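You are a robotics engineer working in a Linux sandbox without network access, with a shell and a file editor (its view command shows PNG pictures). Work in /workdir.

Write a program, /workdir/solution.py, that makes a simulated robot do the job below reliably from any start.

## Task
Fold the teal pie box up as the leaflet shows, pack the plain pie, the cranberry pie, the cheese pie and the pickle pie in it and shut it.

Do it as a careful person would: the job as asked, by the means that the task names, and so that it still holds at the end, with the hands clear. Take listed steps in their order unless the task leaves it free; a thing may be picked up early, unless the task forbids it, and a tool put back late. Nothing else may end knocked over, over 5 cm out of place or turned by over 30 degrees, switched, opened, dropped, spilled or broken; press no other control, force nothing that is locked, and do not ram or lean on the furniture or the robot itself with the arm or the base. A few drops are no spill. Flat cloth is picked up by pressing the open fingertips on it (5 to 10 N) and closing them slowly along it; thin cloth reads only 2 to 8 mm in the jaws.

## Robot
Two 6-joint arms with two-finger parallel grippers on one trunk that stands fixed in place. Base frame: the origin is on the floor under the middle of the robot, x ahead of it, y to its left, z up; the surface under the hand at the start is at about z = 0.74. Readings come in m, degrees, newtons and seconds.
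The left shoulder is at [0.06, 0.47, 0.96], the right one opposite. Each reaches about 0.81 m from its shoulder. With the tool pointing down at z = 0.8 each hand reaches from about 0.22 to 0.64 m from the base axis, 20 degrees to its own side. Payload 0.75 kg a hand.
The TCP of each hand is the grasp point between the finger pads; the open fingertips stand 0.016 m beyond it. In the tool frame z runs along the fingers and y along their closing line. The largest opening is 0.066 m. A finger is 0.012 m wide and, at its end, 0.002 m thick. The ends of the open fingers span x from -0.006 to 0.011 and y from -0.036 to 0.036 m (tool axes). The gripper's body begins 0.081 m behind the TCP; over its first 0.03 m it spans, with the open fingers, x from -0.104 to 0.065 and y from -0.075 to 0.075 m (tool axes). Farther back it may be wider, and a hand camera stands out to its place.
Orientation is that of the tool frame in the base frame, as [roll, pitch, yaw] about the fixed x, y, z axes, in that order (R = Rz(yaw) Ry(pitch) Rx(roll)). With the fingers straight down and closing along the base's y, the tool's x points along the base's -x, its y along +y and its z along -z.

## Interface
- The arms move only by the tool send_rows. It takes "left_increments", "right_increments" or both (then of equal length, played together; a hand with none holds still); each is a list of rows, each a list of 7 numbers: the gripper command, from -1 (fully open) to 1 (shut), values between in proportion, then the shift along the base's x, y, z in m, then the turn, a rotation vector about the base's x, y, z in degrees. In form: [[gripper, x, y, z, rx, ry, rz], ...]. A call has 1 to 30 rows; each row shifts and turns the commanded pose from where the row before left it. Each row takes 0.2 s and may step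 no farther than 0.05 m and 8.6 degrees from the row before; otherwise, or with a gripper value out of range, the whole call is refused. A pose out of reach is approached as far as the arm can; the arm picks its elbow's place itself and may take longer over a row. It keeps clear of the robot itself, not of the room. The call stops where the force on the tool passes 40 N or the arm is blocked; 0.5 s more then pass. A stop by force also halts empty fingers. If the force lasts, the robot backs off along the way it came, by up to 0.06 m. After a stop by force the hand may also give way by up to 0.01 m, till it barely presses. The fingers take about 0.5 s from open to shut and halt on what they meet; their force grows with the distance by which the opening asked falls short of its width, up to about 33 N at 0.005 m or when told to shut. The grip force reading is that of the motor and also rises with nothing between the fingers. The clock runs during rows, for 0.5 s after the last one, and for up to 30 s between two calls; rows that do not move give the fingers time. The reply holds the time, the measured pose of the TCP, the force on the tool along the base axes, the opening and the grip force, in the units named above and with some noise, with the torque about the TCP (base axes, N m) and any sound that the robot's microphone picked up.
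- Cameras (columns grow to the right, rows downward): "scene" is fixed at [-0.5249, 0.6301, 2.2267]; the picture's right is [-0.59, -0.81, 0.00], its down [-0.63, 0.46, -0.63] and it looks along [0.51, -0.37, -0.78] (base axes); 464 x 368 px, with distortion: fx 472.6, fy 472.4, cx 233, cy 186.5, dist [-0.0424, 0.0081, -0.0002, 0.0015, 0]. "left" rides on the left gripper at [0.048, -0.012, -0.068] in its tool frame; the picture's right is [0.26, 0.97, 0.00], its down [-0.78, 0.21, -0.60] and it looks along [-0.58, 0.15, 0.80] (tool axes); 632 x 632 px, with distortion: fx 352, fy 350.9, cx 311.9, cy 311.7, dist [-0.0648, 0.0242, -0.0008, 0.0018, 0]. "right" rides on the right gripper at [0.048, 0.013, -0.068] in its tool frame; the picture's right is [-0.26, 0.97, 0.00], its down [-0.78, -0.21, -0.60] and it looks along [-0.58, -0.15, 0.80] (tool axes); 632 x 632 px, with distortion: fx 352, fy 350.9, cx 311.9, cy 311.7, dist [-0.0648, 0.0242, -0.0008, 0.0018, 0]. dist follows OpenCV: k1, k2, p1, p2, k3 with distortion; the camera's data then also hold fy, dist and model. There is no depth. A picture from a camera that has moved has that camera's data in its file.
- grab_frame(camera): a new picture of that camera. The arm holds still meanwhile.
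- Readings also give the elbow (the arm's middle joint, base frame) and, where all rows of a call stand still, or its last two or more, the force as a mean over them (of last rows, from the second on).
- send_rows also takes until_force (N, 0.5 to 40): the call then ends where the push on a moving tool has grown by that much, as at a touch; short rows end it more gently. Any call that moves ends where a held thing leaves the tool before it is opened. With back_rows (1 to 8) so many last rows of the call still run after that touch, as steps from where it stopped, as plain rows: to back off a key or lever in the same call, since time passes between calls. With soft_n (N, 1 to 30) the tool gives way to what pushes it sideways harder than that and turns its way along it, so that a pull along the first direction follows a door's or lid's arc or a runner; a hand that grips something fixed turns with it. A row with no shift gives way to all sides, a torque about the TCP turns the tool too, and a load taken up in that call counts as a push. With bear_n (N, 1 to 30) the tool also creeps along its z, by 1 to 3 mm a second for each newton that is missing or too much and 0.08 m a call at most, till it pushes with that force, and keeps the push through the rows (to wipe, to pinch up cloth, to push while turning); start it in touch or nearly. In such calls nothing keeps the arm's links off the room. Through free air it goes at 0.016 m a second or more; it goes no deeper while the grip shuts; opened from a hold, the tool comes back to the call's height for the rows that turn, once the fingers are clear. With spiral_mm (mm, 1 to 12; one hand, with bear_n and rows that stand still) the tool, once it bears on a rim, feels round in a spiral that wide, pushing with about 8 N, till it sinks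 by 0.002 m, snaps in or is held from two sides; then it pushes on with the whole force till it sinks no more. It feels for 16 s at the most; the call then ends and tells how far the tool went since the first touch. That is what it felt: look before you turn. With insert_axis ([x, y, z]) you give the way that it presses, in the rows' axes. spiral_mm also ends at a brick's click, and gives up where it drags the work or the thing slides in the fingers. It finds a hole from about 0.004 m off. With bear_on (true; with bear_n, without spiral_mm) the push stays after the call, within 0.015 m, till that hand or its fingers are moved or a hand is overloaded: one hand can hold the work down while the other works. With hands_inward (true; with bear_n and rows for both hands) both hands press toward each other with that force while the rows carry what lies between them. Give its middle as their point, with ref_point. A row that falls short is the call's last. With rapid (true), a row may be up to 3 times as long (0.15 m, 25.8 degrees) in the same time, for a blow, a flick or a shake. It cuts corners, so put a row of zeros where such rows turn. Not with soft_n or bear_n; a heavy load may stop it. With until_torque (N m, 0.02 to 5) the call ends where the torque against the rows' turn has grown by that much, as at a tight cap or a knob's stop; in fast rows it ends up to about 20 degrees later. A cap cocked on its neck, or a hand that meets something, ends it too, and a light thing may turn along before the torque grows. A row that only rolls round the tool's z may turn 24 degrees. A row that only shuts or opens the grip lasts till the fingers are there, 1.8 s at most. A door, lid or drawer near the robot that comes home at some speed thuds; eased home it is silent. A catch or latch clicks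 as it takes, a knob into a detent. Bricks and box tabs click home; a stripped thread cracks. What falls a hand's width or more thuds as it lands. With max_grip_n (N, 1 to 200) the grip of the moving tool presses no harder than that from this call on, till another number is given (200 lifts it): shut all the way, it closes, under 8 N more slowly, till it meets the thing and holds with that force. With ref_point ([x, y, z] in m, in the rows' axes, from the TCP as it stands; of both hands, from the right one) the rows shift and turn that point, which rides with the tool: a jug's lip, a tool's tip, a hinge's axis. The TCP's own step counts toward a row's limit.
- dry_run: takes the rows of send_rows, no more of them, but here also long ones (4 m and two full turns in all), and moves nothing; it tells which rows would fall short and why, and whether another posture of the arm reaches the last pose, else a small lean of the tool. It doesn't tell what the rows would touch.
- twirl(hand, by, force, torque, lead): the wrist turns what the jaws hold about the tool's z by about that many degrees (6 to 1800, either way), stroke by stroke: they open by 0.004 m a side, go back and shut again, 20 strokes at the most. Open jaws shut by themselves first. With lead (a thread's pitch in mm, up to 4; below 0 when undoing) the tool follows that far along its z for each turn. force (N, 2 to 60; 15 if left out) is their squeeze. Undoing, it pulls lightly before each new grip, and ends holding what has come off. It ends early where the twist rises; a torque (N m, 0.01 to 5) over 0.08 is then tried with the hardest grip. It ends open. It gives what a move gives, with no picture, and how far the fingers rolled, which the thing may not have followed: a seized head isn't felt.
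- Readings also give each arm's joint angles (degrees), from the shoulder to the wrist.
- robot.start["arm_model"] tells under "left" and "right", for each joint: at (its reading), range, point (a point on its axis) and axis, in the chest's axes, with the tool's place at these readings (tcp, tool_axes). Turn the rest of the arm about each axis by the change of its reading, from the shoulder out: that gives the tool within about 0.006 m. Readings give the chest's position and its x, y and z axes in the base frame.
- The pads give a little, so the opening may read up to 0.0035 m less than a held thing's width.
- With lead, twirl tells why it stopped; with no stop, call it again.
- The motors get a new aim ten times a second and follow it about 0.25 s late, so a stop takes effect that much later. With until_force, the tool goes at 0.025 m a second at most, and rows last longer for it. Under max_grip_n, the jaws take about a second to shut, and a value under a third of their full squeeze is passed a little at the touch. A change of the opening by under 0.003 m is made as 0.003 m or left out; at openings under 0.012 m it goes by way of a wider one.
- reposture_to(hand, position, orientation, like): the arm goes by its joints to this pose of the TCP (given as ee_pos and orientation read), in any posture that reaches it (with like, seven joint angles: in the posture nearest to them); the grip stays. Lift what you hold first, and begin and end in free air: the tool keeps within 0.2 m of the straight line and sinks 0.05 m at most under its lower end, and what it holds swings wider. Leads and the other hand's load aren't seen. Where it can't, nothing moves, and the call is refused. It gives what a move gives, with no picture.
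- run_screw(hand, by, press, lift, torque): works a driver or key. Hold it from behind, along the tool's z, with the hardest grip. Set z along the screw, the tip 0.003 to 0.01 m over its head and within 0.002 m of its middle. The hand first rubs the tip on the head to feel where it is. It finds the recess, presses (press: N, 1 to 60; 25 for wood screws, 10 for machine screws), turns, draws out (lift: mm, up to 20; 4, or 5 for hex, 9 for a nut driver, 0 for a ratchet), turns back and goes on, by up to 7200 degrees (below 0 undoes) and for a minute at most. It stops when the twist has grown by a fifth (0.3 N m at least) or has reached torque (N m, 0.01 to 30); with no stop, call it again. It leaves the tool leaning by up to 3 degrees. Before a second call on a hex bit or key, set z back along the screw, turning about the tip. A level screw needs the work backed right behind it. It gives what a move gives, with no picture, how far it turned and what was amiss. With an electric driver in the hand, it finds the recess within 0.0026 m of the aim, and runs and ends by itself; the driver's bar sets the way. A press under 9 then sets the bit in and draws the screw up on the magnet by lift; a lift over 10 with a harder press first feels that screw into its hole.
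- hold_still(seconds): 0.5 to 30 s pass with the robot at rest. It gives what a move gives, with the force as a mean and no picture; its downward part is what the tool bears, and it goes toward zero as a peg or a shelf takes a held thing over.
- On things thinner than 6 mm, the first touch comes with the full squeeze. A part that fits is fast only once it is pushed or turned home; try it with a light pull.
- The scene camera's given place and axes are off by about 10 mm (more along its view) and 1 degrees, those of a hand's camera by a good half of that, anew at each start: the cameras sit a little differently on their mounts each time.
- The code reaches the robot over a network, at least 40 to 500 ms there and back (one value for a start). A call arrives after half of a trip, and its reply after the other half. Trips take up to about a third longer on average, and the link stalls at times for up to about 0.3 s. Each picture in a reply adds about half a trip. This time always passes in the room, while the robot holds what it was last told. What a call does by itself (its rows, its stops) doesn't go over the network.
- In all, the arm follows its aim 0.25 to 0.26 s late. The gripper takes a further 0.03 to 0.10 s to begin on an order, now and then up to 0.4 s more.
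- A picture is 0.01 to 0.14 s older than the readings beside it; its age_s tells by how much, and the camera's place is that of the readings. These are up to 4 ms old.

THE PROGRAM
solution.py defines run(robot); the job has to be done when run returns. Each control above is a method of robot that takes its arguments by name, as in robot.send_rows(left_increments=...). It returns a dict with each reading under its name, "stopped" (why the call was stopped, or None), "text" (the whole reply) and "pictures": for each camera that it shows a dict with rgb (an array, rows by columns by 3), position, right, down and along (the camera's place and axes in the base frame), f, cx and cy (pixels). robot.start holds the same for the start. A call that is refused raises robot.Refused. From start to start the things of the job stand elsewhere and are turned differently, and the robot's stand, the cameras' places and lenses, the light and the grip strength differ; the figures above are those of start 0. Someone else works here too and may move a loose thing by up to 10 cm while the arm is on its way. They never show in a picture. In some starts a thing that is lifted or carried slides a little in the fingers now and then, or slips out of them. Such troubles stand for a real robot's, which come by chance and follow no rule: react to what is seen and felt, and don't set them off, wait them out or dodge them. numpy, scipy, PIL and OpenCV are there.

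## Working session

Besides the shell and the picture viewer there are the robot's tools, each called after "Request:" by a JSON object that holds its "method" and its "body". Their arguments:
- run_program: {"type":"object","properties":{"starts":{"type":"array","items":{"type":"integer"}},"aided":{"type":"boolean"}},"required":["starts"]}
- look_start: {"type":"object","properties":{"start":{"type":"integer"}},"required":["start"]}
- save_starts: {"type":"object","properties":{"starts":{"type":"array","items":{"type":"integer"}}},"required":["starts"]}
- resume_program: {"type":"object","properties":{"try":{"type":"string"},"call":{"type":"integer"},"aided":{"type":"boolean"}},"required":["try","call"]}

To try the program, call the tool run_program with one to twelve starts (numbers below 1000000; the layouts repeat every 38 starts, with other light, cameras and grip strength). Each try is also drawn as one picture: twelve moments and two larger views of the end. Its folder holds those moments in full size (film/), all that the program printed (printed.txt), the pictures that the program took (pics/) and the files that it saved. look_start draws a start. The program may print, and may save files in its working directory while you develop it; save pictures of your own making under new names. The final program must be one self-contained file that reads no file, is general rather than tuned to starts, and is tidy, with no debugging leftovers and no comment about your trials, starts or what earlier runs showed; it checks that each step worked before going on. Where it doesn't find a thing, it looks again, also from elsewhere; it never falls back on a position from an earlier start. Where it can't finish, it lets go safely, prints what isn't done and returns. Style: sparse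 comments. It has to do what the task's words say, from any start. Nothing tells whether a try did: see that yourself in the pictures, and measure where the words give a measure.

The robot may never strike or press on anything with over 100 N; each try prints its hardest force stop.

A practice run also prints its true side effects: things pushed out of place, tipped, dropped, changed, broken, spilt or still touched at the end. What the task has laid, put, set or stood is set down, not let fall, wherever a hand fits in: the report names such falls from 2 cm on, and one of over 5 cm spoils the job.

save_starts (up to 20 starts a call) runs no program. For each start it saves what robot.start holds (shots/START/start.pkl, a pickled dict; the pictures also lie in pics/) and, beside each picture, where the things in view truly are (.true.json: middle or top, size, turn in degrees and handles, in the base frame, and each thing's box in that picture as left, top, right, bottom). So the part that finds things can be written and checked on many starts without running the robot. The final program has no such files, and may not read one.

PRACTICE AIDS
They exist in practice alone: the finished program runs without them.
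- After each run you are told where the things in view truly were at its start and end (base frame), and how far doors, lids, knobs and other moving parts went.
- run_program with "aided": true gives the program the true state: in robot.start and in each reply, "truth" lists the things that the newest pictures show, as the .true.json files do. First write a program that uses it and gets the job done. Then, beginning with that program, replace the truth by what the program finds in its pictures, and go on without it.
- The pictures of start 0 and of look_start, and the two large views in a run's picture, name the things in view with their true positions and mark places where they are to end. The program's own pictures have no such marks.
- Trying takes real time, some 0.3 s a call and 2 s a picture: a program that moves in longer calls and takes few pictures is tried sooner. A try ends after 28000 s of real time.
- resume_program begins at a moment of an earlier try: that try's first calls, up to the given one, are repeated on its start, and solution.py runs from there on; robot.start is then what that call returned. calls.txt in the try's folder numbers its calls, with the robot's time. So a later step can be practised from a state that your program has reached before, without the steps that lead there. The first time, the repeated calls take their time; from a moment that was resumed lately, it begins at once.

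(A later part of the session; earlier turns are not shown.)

```bash
cd /workdir && wc -l src/*.py dev/*.py dev/exp/*.py && cat dev/exp/e2.py
```

```text
   149 src/10_geometry.py
   116 src/20_carton.py
   148 src/30_vision.py
   106 src/35_find.py
    96 src/38_room.py
   241 src/40_rig.py
   132 src/50_survey.py
   232 src/60_stroke.py
   304 src/70_fold.py
   104 src/75_lid.py
    10 dev/an1.py
     9 dev/an10.py
     9 dev/an11.py
    13 dev/an2.py
    23 dev/an3.py
    17 dev/an4.py
    21 dev/an5.py
    27 dev/an6.py
    13 dev/an7.py
    15 dev/an8.py
    13 dev/an9.py
    17 dev/build.py
    66 dev/calib_outline.py
    46 dev/devlog.py
    10 dev/fing.py
    40 dev/fing2.py
    31 dev/geom.py
    21 dev/gr.py
     7 dev/leaf.py
    13 dev/leaflet.py
    49 dev/lib.py
     9 dev/mont.py
    15 dev/off.py
    15 dev/overview.py
    20 dev/rect0.py
     9 dev/t_find.py
    30 dev/exp/calib.py
     6 dev/exp/e1.py
    11 dev/exp/e2.py
    19 dev/exp/e3.py
    13 dev/exp/e4.py
    22 dev/exp/e5.py
    19 dev/exp/fric.py
    27 dev/exp/util.py
  2313 total
def run(robot):
    c=start27(robot); p=c.plan_clamp('wing-',162); S=c.begin(p); h=p.hand
    c.stroke(h,S[:2])
    for s in S[2:-2]:
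        c.stroke(h,[s]*2,step=3); c.look('left'); c.look('right'); t=c.robot.truth
        b=c.box.bent({k:t[TNAME[k]]['now'] for k in ('back','lid','wing-')}); F=inv(b.frames()['lid'])
        print(c.robot.n,round(s.box.angles['wing-']),'tips',*[apply(F,c[h].tip(f))[::2] for f in (1,-1)],*[round(b.angles[k]) for k in ('back','lid','wing-')],f'{c[h].opening:.0f}/{s.opening:.0f}')
    c.pause(10); c.stroke(h,[S[-2]]*3+[S[-1]]); c.box=S[-1].box; c.observe(h); ckpt(c,'cwing-')
    for w in ('wing+','flap'):
        c.play_plan(c.plan_bend(w),-6,3); ckpt(c,'b'+w)
        c.play_plan(c.plan_clamp(w,162),-3,10); ckpt(c,'c'+w)
```

```bash
cd /workdir && cat src/75_lid.py && cat src/60_stroke.py
```

```text
# ---------------------------------------------------------------- the lid

# For each panel that hangs on the lid: the way out from its crease, and points on the crease with the side to reach them from.
HEMS = {"wing" + SIGN[s]: (s * X, [(vec(s * 82.1, y, 0), s) for y in (279, 270)]) for s in SIGN} | {
    "flap": (Y, [(vec(x, 309.6, 0), side) for x in (0, -35, 35) for side in (1, -1)])}
HEM_WIDTH = 36.6


def grasp_at(p, along, flip):
    """The tool's pose in the flat blank, closing across the card with its fingertips at p; finger flip is on the inner face."""
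    return pose(p, np.stack([np.cross(flip * Z, along), flip * Z, along], 1)) @ pose(-fingertip(0))


def backed(stop, distance):
    return stop._replace(T=stop.T @ pose(-Z * distance))


def raise_stops(box, u, lean, flip, bend, pull):
    """The fingers take the lid by its flap and pull on it as they swing it up, which brings the back wall along."""
    grasp = grasp_at(vec(u, 322, 0), rot(Z * lean) @ -Y, flip)

    def stop(back, lid, opening=0, force=0.0):
        shape = box.bent({"back": back, "lid": lid, "flap": np.interp(back + lid, [80, 118], [0, -bend])})
        return Stop(shape.frames()["flap"] @ grasp, opening, shape.frames()["lid"][:3, :3] @ vec(0, force, 0.12 * force), shape)

    back, lid = box.angles["back"], box.angles["lid"]
    lifted = stop(back, max(lid, 36 - back), 44)
    first = lifted._replace(T=shifted(lifted.T, box.point("flap", u, 322) - lifted.box.point("flap", u, 322)), box=box)
    last = stop(46, lid + 6, 26)
    return [backed(first, 45), first, lifted, lifted._replace(opening=0)] + \
        [stop(b, 28, force=pull) for b in np.linspace(back + 8, 90, 8)] + \
        [stop(76, 22, force=pull / 2), stop(62, 18), stop(46, lid + 6), last, backed(last, 45)]


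def bend_stops(box, panel, point, lean, flip, lower, peak=130.0):
    """The fingers take a wing or the flap by its faces and turn it in, laying the lid back by a share meanwhile."""
    out = HEMS[panel][0]
    grasp = grasp_at(point + out * 19, rot(Z * lean) @ -out, flip)
    start, rest = box.angles[panel], rest_after(peak)

    def stop(angle, opening=0):
        keep = 1 - lower * np.clip((angle - start) / (peak - start), 0, 1)
        shape = box.bent({panel: angle, "back": box.angles["back"] * keep, "lid": box.angles["lid"] * keep})
        return Stop(shape.frames()[panel] @ grasp, opening, NO_FORCE, shape)

    return [backed(stop(start, 36), 42), stop(start, 36)] + [stop(a) for a in np.linspace(start, peak, 9)] + \
        [stop(a) for a in np.linspace(peak, rest, 4)[1:]] + [stop(rest, 22), backed(stop(rest, 22), 42)]


def clamp_stops(box, panel, point, lean, flip, most, peak, reach=29.0):
    """One finger on the back of the lid and one on a standing wing or flap squeeze the corner between them flat."""
    out, F = HEMS[panel][0], box.frames()["lid"]
    start = box.angles[panel]

    def stop(angle, force=0.0, above=0.0, behind=0.0):
        tip = min(90 - angle / 2, most)
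        turn = rot(np.cross(Z, out) * tip)
        R = turn @ grasp_at(point, rot(Z * lean) @ -out, flip)[:3, :3]
        p = point + out * (reach * cos(angle) + CARD / 2 * sin(angle)) + Z * (reach * sin(angle) - CARD / 2 * cos(angle))
        width = (p[2] + CARD / 2) / cos(tip) + behind + np.interp(angle, [95, 125], [3, -1.5])
        p = p + np.sign(R[:, 0] @ turn @ out) * R[:, 0] * TIP_WIDTH / 2 + turn @ Z * (above - width) / 2
        return Stop(F @ pose(p, R) @ pose(-fingertip(0)), min(width + above, MAX_OPEN), F[:3, :3] @ -out * force, box.bent({panel: angle}))

    first, last = stop(start, 0, 11, 5), stop(peak, 0, 38, 6)._replace(box=box.bent({panel: rest_after(peak)}))
    return [backed(first, 55), first] + \
        [stop(a, np.interp(a, [start, start + 15, 115, 135], [0, 3, 3, 0])) for a in np.linspace(start, peak, 12)] + [last, backed(last, 60)]


class Packer(Folder):
    def plan_raise(self, pull):
        options = [(abs(u) / 40 + (lean / 45) ** 2 + bend / 40, 0, lambda box, how=(u, lean, flip, bend): raise_stops(box, *how, pull))
                   for u in (0, -25, 25) for lean in range(-45, 46, 15) for flip in (-1, 1) for bend in (0, 15, 30)]
        return self.best_of([(hand, options, ["flap"], floor_spots(10, -10, -30), 30) for hand in HANDS])

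    def plan_bend(self, panel):
        lowers = (0, 0.4, 0.8) if panel == "flap" else (0,)
        options = [((lean / 130) ** 2 + lower + i / 10, 0, lambda box, how=(point, side * lean, flip, lower): bend_stops(box, panel, *how))
                   for i, (point, side) in enumerate(HEMS[panel][1]) for lean in range(0, 76, 5) for flip in (-1, 1) for lower in lowers]
        return self.best_of([(hand, options, [panel], floor_spots(10, -10, -30), 30) for hand in HANDS])

    def plan_clamp(self, panel, peak):
        options = [((lean / 130) ** 2 + i / 10 + (50 - most) / 30, 0, lambda box, how=(point, side * lean, flip, most): clamp_stops(box, panel, *how, peak))
                   for i, (point, side) in enumerate(HEMS[panel][1]) for lean in range(0, 71, 10) for flip in (-1, 1) for most in (50, 40, 30)]
        return self.best_of([(hand, options, [panel, "lid"] + ["flap"], floor_spots(10, -10, -30), 30) for hand in HANDS])

    def play_plan(self, plan, peak, seconds):
        """Plays a stroke, waiting for the fingers where they open or shut, and holds the stop with the index peak."""
        stops = self.begin(plan)
        for part in (stops[:peak + 1 or None], stops[peak + 1:]):
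            batch = []
            for stop in part:
                if abs(stop.opening - (batch[-1].opening if batch else self[plan.hand].grip)) > 18:
                    self.stroke(plan.hand, batch + [stop] * 3, step=6, turn=4)
                    batch = []
                else:
                    batch.append(stop)
            if batch:
                self.stroke(plan.hand, batch, step=6, turn=4)
            if seconds:
                self.trace(plan.hand, f"open {self[plan.hand].opening:.1f}")
            self.pause(seconds)
            seconds = 0
        self.box = stops[-1].box
        self.observe(plan.hand)
# ---------------------------------------------------------------- planning strokes

# The tool's pose, its opening, the force it gives, the carton's shape and the way in which the pushed panel goes.
Stop = namedtuple("Stop", "T opening push box way", defaults=[Z])
Plan = namedtuple("Plan", "cost hand finger stops hold")  # stops(box) gives the stroke; hold is the other hand's pose on the box
ORIENTATIONS = np.array([aim(slant(heading, tilt), vec(cos(spin), sin(spin), 0)) for tilt in range(0, 57, 7)
                         for heading in np.linspace(0, 360, 1 + int(45 * sin(tilt)), endpoint=False)
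                         for spin in range(0, 360, 12)])
HOLDS = np.array([rot(Z * spin) @ rot(Y * tilt) @ aim(-Z, X) for spin in range(0, 360, 15) for tilt in range(-48, 49, 12)])
HOLD_FORCE, ARMS_APART = 20.0, 20.0


def standing(R, opening, finger, p):
    """The tool's pose with the lowest corner of a finger (or, for 0, the point between the two) at p."""
    points = finger_points(opening, (finger,) if finger else (-1, 1)) @ R.T
    t = R @ (fingertip(opening, finger) - X * TIP_WIDTH / 2 * np.clip(5 * R[2, 0], -1, 1))
    return pose(p - vec(t[0], t[1], points[:, 2].min()), R)


def touching(box, name, u, v, R, opening, finger, gap=0.0):
    """The tool's pose with a fingertip over the point (u, v) of a panel, so that the finger just meets its outer face."""
    F = box.frames()[name]
    T = pose(apply(F, vec(u, v, 0)) - R @ fingertip(opening, finger), R)
    P = apply(inv(F) @ T, finger_points(opening, (finger,) if finger else (-1, 1), FINE_HULL))
    lines = EDGE_LINES[NAMES.index(name)]
    over = (P[:, :2] @ lines[:, :2].T + lines[:, 2] < 0.3).all(1)
    return pose(-F[:3, 2] * (P[over, 2].max(initial=0) + CARD / 2 + gap)) @ T


def shifted(T, d):
    return pose(d) @ T


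class Planner(Cell):
    """Chooses how the hands stand for a stroke, and plays it."""

    def __init__(self, robot):
        super().__init__(robot)
        self.holding = {}

    def reachable(self, hand, points, cost, opening=0.0, finger=0, orientations=ORIENTATIONS):
        """(cost, orientation) for those tool orientations with which a fingertip gets to all the points."""
        R = orientations[np.isfinite(cost)]
        T = poses(np.array(points)[:, None] - R @ fingertip(opening, finger), R)
        room = ease(inverses(hand, T) - self[hand].errors[:6]).min(0)
        bulk = np.einsum("...ij,kj->...ki", T[..., :3, :3], BALL_CENTRE[ON_HAND]) + T[..., None, :3, 3]
        free = gap_to_blocks(bulk, BALL_RADIUS[ON_HAND], self.fixtures).min((0, 2)) > 5
        cost = cost[np.isfinite(cost)] + 6 / np.maximum(room, 1)
        return [(k, r) for k, r, ok in zip(cost, R, free & (room > 2)) if ok]

    def joints_along(self, hand, stops):
        Q = inverses(hand, np.array([s.T for s in stops]))
        smooth = np.abs(np.diff(Q, axis=0)).max(initial=0) < 90
        return Q if smooth and ease(Q - self[hand].error_at(Q[len(Q) // 2])).min() > 2 else None

    def room_along(self, hand, Q, stops, touched):
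        """The least gap, beyond what is needed, between the arm and all that it is not to touch on its way."""
        least, n = np.inf, len(BALLS) - 2
        for q, stop in zip(Q, stops):
            P, radius = body(hand, q, stop.opening)
            P, radius = P[0, 2:], radius[2:]
            least = min(least, gap_to_blocks(P, radius, self.fixtures).min() - 7, (P[:n, 2] - radius[:n]).min() - TABLE - 6,
                        gap_to_blocks(P[:n], radius[:n], panel_blocks(stop.box)).min() - 5,
                        gap_to_blocks(P[n:], 0, panel_blocks(stop.box, touched)).min() - 3)
            if least < 0:
                break
        return least

    def hold_options(self, hand, spots):
        """Ways to press the carton on the table with both open fingertips, best first, as (cost, pose in the box frame)."""
        options = []
        for k, spot in spots:
            points = [self.box.at(*spot, CARD), self.box.at(*spot, 50)]
            options += [(c, inv(self.box.T) @ standing(R, MAX_OPEN, 0, points[0]))
                        for c, R in self.reachable(hand, points, k + 0.3 * (1 + HOLDS[:, 2, 2]), MAX_OPEN, 0, HOLDS)]
        options.sort(key=lambda o: o[0])
        now = self.holding.get(hand)
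        if now is not None:
            options[:0] = [(k / 2, now) for k, spot in spots if np.linalg.norm(apply(now, fingertip(0))[:2] - spot) < 8][:1]
        return options

    def holder_for(self, hand, Q, stops, finger, holds):
        """The first of the holds (cost, pose, body) that keeps clear of the working arm and of the raised panels."""
        swept = [(body(hand, q, s.opening), 0) for q, s in zip(Q, stops)]
        swept += [(body(hand, q + strain_of(hand, q, fingertip(s.opening, finger), s.push), s.opening), 17)
                  for q, s in list(zip(Q, stops))[::2] if s.push.any()]
        P, r = np.array([p[0] for (p, _), _ in swept]), np.array([r - less for (_, r), less in swept])
        radius, few = swept[0][0][1], np.linspace(0, len(Q) - 1, 4).astype(int)
        raised = list({T.round(1).tobytes(): (T, half) for s in stops for T, half in panel_blocks(s.box, s.box.lying())}.values())
        bodies = holds[2]
        index = np.flatnonzero(gap_between(bodies[:, BULKY], radius[BULKY], P[few][:, BULKY].reshape(-1, 3),
                                           r[few][:, BULKY].ravel()).min(1) > ARMS_APART)
        for chunk in np.array_split(index, len(index) // 25 + 1):
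            chunk = chunk[gap_between(bodies[chunk][:, COARSE], radius[COARSE], P[:, COARSE].reshape(-1, 3),
                                      r[:, COARSE].ravel()).min(1, initial=np.inf) > ARMS_APART]
            chunk = chunk[gap_to_blocks(bodies[chunk], radius, raised).min(1, initial=np.inf) > 8]
            if len(chunk):
                return holds[0][chunk[0]], holds[1][chunk[0]]
        return None

    def choose(self, hand, options, touched, spots=None, tries=14, beat=np.inf):
        """The best of the strokes (cost, finger, stops) that fits, with a place for the other hand to hold the carton."""
        mate, n, holds, best, tried = self.other(hand), len(BALLS), None, None, []
        for cost, finger, make in sorted(options, key=lambda o: o[0])[:8 * tries]:
            if cost >= beat or len(tried) >= tries:
                break
            stops = make(self.box)
            T = stops[len(stops) // 2].T
            if any(np.abs((T - other)[:3] / [0.2, 0.2, 0.2, 20]).max() < 1 for other in tried):
                continue
            Q = self.joints_along(hand, stops)
            room = -1 if Q is None else self.room_along(hand, Q, stops, touched)
            if room < 0:
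                continue
            tried.append(T)
            cost, hold = cost + 2 / (room + 2) + 4 / max(ease(Q).min(), 2), None
            if spots:
                if holds is None:
                    found = self.hold_options(mate, spots)
                    if not found:
                        return None
                    bodies, radius = body(mate, inverses(mate, np.array([self.box.T @ T for _, T in found])), MAX_OPEN)
                    fits = np.flatnonzero((gap_to_blocks(bodies[:, 2:], radius[2:], self.fixtures).min(1) > 8) &
                                          ((bodies[:, :n, 2] - radius[:n]).min(1) > TABLE + 8))
                    holds = [found[i][0] for i in fits], [found[i][1] for i in fits], bodies[fits]
                extra, hold = self.holder_for(hand, Q, stops, finger, holds) or (np.inf, None)
                cost += extra
            if cost < beat:
                best, beat = Plan(cost, hand, finger, make, hold), cost
        return best

    def best_of(self, groups):
        """The best plan over groups of (hand, options, touched, spots); None if there is none."""
        best = None
        for group in sorted((g for g in groups if g[1]), key=lambda g: min(o[0] for o in g[1])):
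            best = self.choose(*group, beat=best.cost if best else np.inf) or best
        return best

    def let_go(self, hand):
        if self.holding.pop(hand, None) is not None:
            self.move(hand, [self[hand].T, shifted(self[hand].T, Z * 12), shifted(self[hand].T, Z * 45)], step=8)

    def arrange(self, goals):
        """Brings one or both hands to (pose, opening) through free air, getting the other arm out of the way if need be."""
        joints = {h: self[h].joints_for(T) for h, (T, _) in goals.items()}
        order = list(goals)
        if len(order) == 2 and self.clearance(order[0], joints[order[0]], blocks=[])[0] < 25:
            order.reverse()
        for hand in order:
            mate = self.other(hand)
            if mate not in self.holding and self.clearance(hand, joints[hand], blocks=[], table=False)[0] < 4:
                self.park(mate)
            self.go(hand, joints[hand], goals[hand][1], margin=20)

    def press_down(self, hand, hold, force=HOLD_FORCE):
        T = self.box.T @ hold
        self[hand].finger = 0
        self.move(hand, [shifted(T, Z * 8), T, (T, -Z * force)], step=6)
        self.holding[hand] = hold

    def take_up(self, plan):
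        """Sets the holding hand down and brings the working hand to the start of its stroke."""
        hand, mate, first = plan.hand, self.other(plan.hand), plan.stops(self.box)[0]
        self.let_go(hand)
        if plan.hold is None or plan.hold is not self.holding.get(mate):
            self.let_go(mate)
        if plan.hold is not None and mate not in self.holding:
            self.arrange({mate: (shifted(self.box.T @ plan.hold, Z * 45), MAX_OPEN), hand: (first.T, first.opening)})
            self.press_down(mate, plan.hold)
        else:
            self.arrange({hand: (first.T, first.opening)})
        self[hand].finger = plan.finger

    def stroke(self, hand, stops, step=5.0, turn=3.0, **options):
        """Plays the stops, while a holding hand pushes back."""
        track, start = [], None
        for stop in stops:
            track += self.track(hand, [(stop.T, stop.push)], stop.opening, step, turn, start)
            start = track[-1]
        tracks, mate = {hand: track}, self[self.other(hand)]
        if mate.hand in self.holding:
            tracks[mate.hand] = [(mate.aimed, mate.grip, -Z * HOLD_FORCE - 0.6 * push * [1, 1, 0]) for _, _, push in track]
        self.play(tracks, **options)

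    def drive(self, hand, stops, step=4.0, follow=False):
        """Pushes through the stops, aiming farther or less far as the finger lags or leads. False if it slipped off."""
        arm, extra, deeper = self[hand], 0.0, 0.0
        for stop in stops:
            across = unit(stop.push - (stop.push @ stop.way) * stop.way) * follow
            self.stroke(hand, [stop._replace(T=shifted(stop.T, extra * stop.way + deeper * across))], step=step)
            lag = arm.lag - extra * stop.way
            self.trace(hand, f"extra {extra:.1f} along {lag @ stop.way:.1f} deeper {deeper:.1f}")
            if lag @ stop.way < -22 or np.linalg.norm(lag) > 26:
                return False
            give = arm.give(stop.way)
            extra = np.clip(extra + 0.7 * lag @ stop.way, -give * max(stop.push @ stop.way, 0), min(7 * give + 4, 24))
            deeper = np.clip(deeper - 0.8 * lag @ across, -4, 10)
        return True

    def pause(self, seconds):
        for part in np.diff(np.r_[np.arange(0, seconds, 30), seconds]):
            self.take(self.robot.hold_still(seconds=max(float(part), 0.5)))

    def slide_box(self, target):
        """Drags the carton to a pose with two fingertips pressed on its floor. False if no hand can."""
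        way = [blend(self.box.T, target, t) for t in np.linspace(0, 1, 5)]
        force = -12 * Z + 3.6 * unit(target[:3, 3] - self.box.T[:3, 3])

        def stops(box, hold):
            shapes = [box.moved(T) for T in way]
            return [Stop(shifted(way[0] @ hold, Z * 45), MAX_OPEN, NO_FORCE, box)] + \
                [Stop(b.T @ hold, MAX_OPEN, force, b) for b in shapes] + \
                [Stop(shifted(target @ hold, Z * 45), MAX_OPEN, NO_FORCE, shapes[-1])]

        spots = [(np.hypot(x, y) / 100, vec(x, y)) for x in (-30, 0, 30) for y in (-40, 0, 40)]
        plans = [self.choose(h, [(k, 0, lambda box, hold=hold: stops(box, hold)) for k, hold in self.hold_options(h, spots)],
                             self.box.lying()) for h in HANDS]
        plan = min(filter(None, plans), key=lambda p: p.cost, default=None)
        if plan is None:
            return False
        self.take_up(plan)
        hand, path = plan.hand, plan.stops(self.box)
        mate = self.other(hand)
        if self.clearance(hand, self.joints_along(hand, path), blocks=[], table=False).min() < 10 or \
                min(self.clearance(mate, self[mate].aimed, blocks=panel_blocks(s.box), table=False)[0] for s in path) < 15:
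            self.park(mate)
        self.press_down(hand, inv(self.box.T) @ path[1].T, 12)
        self.stroke(hand, path[1:-1], step=6, turn=1.5)
        self.box = path[-1].box
        self.let_go(hand)
        self.observe(hand)
        return True
```

Request:
{"method": "resume_program", "body": {"try": "048_start27", "call": 488, "aided": true}}

```text
start 27: the program crashed; ended at 1528 s after 51 calls; force stops 0; side effects: pie box is still touched; picture: runs/052_start27/film.png
truly, at the start (base frame, m): teal pie box middle [0.365, 0.06, 0.741], turned -12.0 degrees; plain pie middle [0.466, -0.345, 0.76], turned 100.0 degrees; teal pie box inside top [0.366, 0.062, 0.743], turned -12.0 degrees; cranberry pie middle [0.45, -0.258, 0.76], turned 140.0 degrees; cheese pie middle [0.379, -0.36, 0.76], turned -180.0 degrees; pickle pie middle [0.363, -0.274, 0.76], turned -140.0 degrees; teal pie box left front ear middle [0.235, -0.032, 0.741], turned to -0.0 degrees (shut 90.0, open 0.0); teal pie box left side middle [0.258, 0.082, 0.741], turned to 0.0 degrees (shut 90.0, open 0.0); teal pie box front wall middle [0.342, -0.052, 0.741], turned to -0.0 degrees (shut 90.0, open 0.0); teal pie box wall top middle [0.337, -0.077, 0.741], turned to 0.0 degrees (shut 90.0, open 0.0); teal pie box inner wall middle [0.332, -0.102, 0.741], turned to 0.0 degrees (shut 90.0, open 0.0); pie tray middle [0.415, -0.309, 0.744], turned 100.0 degrees; teal pie box right front ear middle [0.449, -0.076, 0.741], turned to -0.0 degrees (shut 90.0, open 0.0); teal pie box left back ear middle [0.281, 0.194, 0.741], turned to 0.0 degrees (shut 90.0, open 0.0); teal pie box right side middle [0.472, 0.039, 0.741], turned to 0.0 degrees (shut 90.0,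 open 0.0); teal pie box back wall middle [0.388, 0.172, 0.741], turned to -0.0 degrees (shut 90.0, open 0.0)
truly, at the end (base frame, m): teal pie box middle [0.399, 0.051, 0.741], turned -1.0 degrees; plain pie middle [0.466, -0.345, 0.76], turned 100.0 degrees; teal pie box inside top [0.399, 0.052, 0.743], turned -1.0 degrees; cranberry pie middle [0.45, -0.258, 0.76], turned 140.0 degrees; cheese pie middle [0.379, -0.36, 0.76], turned -180.0 degrees; pickle pie middle [0.363, -0.274, 0.76], turned -140.0 degrees; teal pie box left side middle [0.312, 0.052, 0.764], turned to 88.6 degrees (shut 90.0, open 0.0); teal pie box right side middle [0.486, 0.049, 0.764], turned to 88.6 degrees (shut 90.0, open 0.0); teal pie box inner wall middle [0.397, -0.034, 0.765], turned to 98.4 degrees (shut 90.0, open 0.0); teal pie box lid flap middle [0.403, 0.273, 0.937], turned to -0.0 degrees (shut 90.0, open 0.0); teal pie box back wall middle [0.401, 0.159, 0.757], turned to 43.4 degrees (shut 90.0, open 0.0); teal pie box left back ear middle [0.339, 0.142, 0.764], turned to 84.8 degrees (shut 90.0, open 0.0); teal pie box right back ear middle [0.462, 0.14, 0.764], turned to 84.8 degrees (shut 90.0, open 0.0); teal pie box left front ear middle [0.339, -0.036, 0.765], turned to 89.7 degrees (shut 90.0, open 0.0); teal pie box left lid wing middle [0.322, 0.208, 0.858], turned to 95.5 degrees (shut 90.0, open 0.0); teal pie box lid middle [0.402, 0.219, 0.847], turned to 15.8 degrees (shut 90.0, open 0.0)
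truly, parts that move: teal pie box left front ear turns from 90 (shut) to 0 (open) degrees: -0 at the start, -0 to 89.8 on the way, 89.7 at the end; teal pie box left side turns from 90 (shut) to 0 (open) degrees: 0 at the start, 0 to 88.6 on the way, 88.6 at the end; teal pie box front wall turns from 90 (shut) to 0 (open) degrees: -0 at the start, -0 to 89.4 on the way, 89.4 at the end; teal pie box wall top turns from 90 (shut) to 0 (open) degrees: 0 at the start, 0 to 80.6 on the way, 80.6 at the end; teal pie box inner wall turns from 90 (shut) to 0 (open) degrees: 0 at the start, 0 to 98.4 on the way, 98.4 at the end; teal pie box right front ear turns from 90 (shut) to 0 (open) degrees: -0 at the start, -0 to -0 on the way, -0 at the end; teal pie box left back ear turns from 90 (shut) to 0 (open) degrees: 0 at the start, 0 to 85.1 on the way, 84.8 at the end; teal pie box right side turns from 90 (shut) to 0 (open) degrees: 0 at the start, 0 to 88.6 on the way, 88.6 at the end
-90.5  24.9] 44 16 82 48/49
501 89 tips [-52.1  -6.7] [-84.5  25.1] 44 16 94 45/46
504 97 tips [-53.6  -7. ] [-81.7  25.4] 44 16 100 43/43
507 105 tips [-55.3  -5.2] [-77.8  24.2] 44 16 109 37/39
510 114 tips [-56.8  -5.6] [-75.7  22.9] 44 16 114 34/34
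511 ! stopped in row 3 (left hand): the held thing left the tool; the commanded pose is now the measured one
514 122 tips [-57.8  -4.2] [-71.8  20.6] 43 20 122 28/30
517 130 tips [-56.2  -4.1] [-67.6  19.9] 45 16 132 27/26
518 ! stopped in row 2 (left hand): the held thing left the tool; the commanded pose is now the measured one
521 138 tips [-57.9  -3.5] [-65.5  16.2] 44 17 138 21/22
522 ! stopped in row 2 (left hand): the held thing left the tool; the commanded pose is now the measured one
523 ! stopped in row 2 (left hand): the held thing left the tool; the commanded pose is now the measured one
526 146 tips [-58.2  -3.6] [-63.3  13.5] 43 19 144 18/18
527 ! stopped in row 2 (left hand): the held thing left the tool; the commanded pose is now the measured one
530 154 tips [-58.4  -3.4] [-61.4   9.6] 45 16 154 13/14
531 ! stopped in row 2 (left hand): the held thing left the tool; the commanded pose is now the measured one
532 ! stopped in row 2 (left hand): the held thing left the tool; the commanded pose is now the measured one
533 ! stopped in row 2 (left hand): the held thing left the tool; the commanded pose is now the measured one
536 162 tips [-57.7  -3.5] [-59.3   6.5] 45 16 162 10/10
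539  see l [399.9  53.6] -1.2 172/258 || bear+=85 back=43 wing-=96 box=399,51,-1
CKPT cwing- 539
no plan
Traceback (most recent call last):
  File "solution.py", line 1736, in run
    c.play_plan(c.plan_bend(w),-6,3); ckpt(c,'b'+w)
    ~~~~~~~~~~~^^^^^^^^^^^^^^^^^^^^^
  File "solution.py", line 1630, in play_plan
    stops = self.begin(plan)
  File "solution.py", line 1471, in begin
    self.take_up(plan)
    ~~~~~~~~~~~~^^^^^^
  File "solution.py", line 1714, in take_up
    def take_up(c,plan): desc(c,plan); super().take_up(plan)
                                       ~~~~~~~~~~~~~~~^^^^^^
  File "solution.py", line 1165, in take_up
    hand, mate, first = plan.hand, self.other(plan.hand), plan.stops(self.box)[0]
                        ^^^^^^^^^
AttributeError: 'NoneType' object has no attribute 'hand'
```

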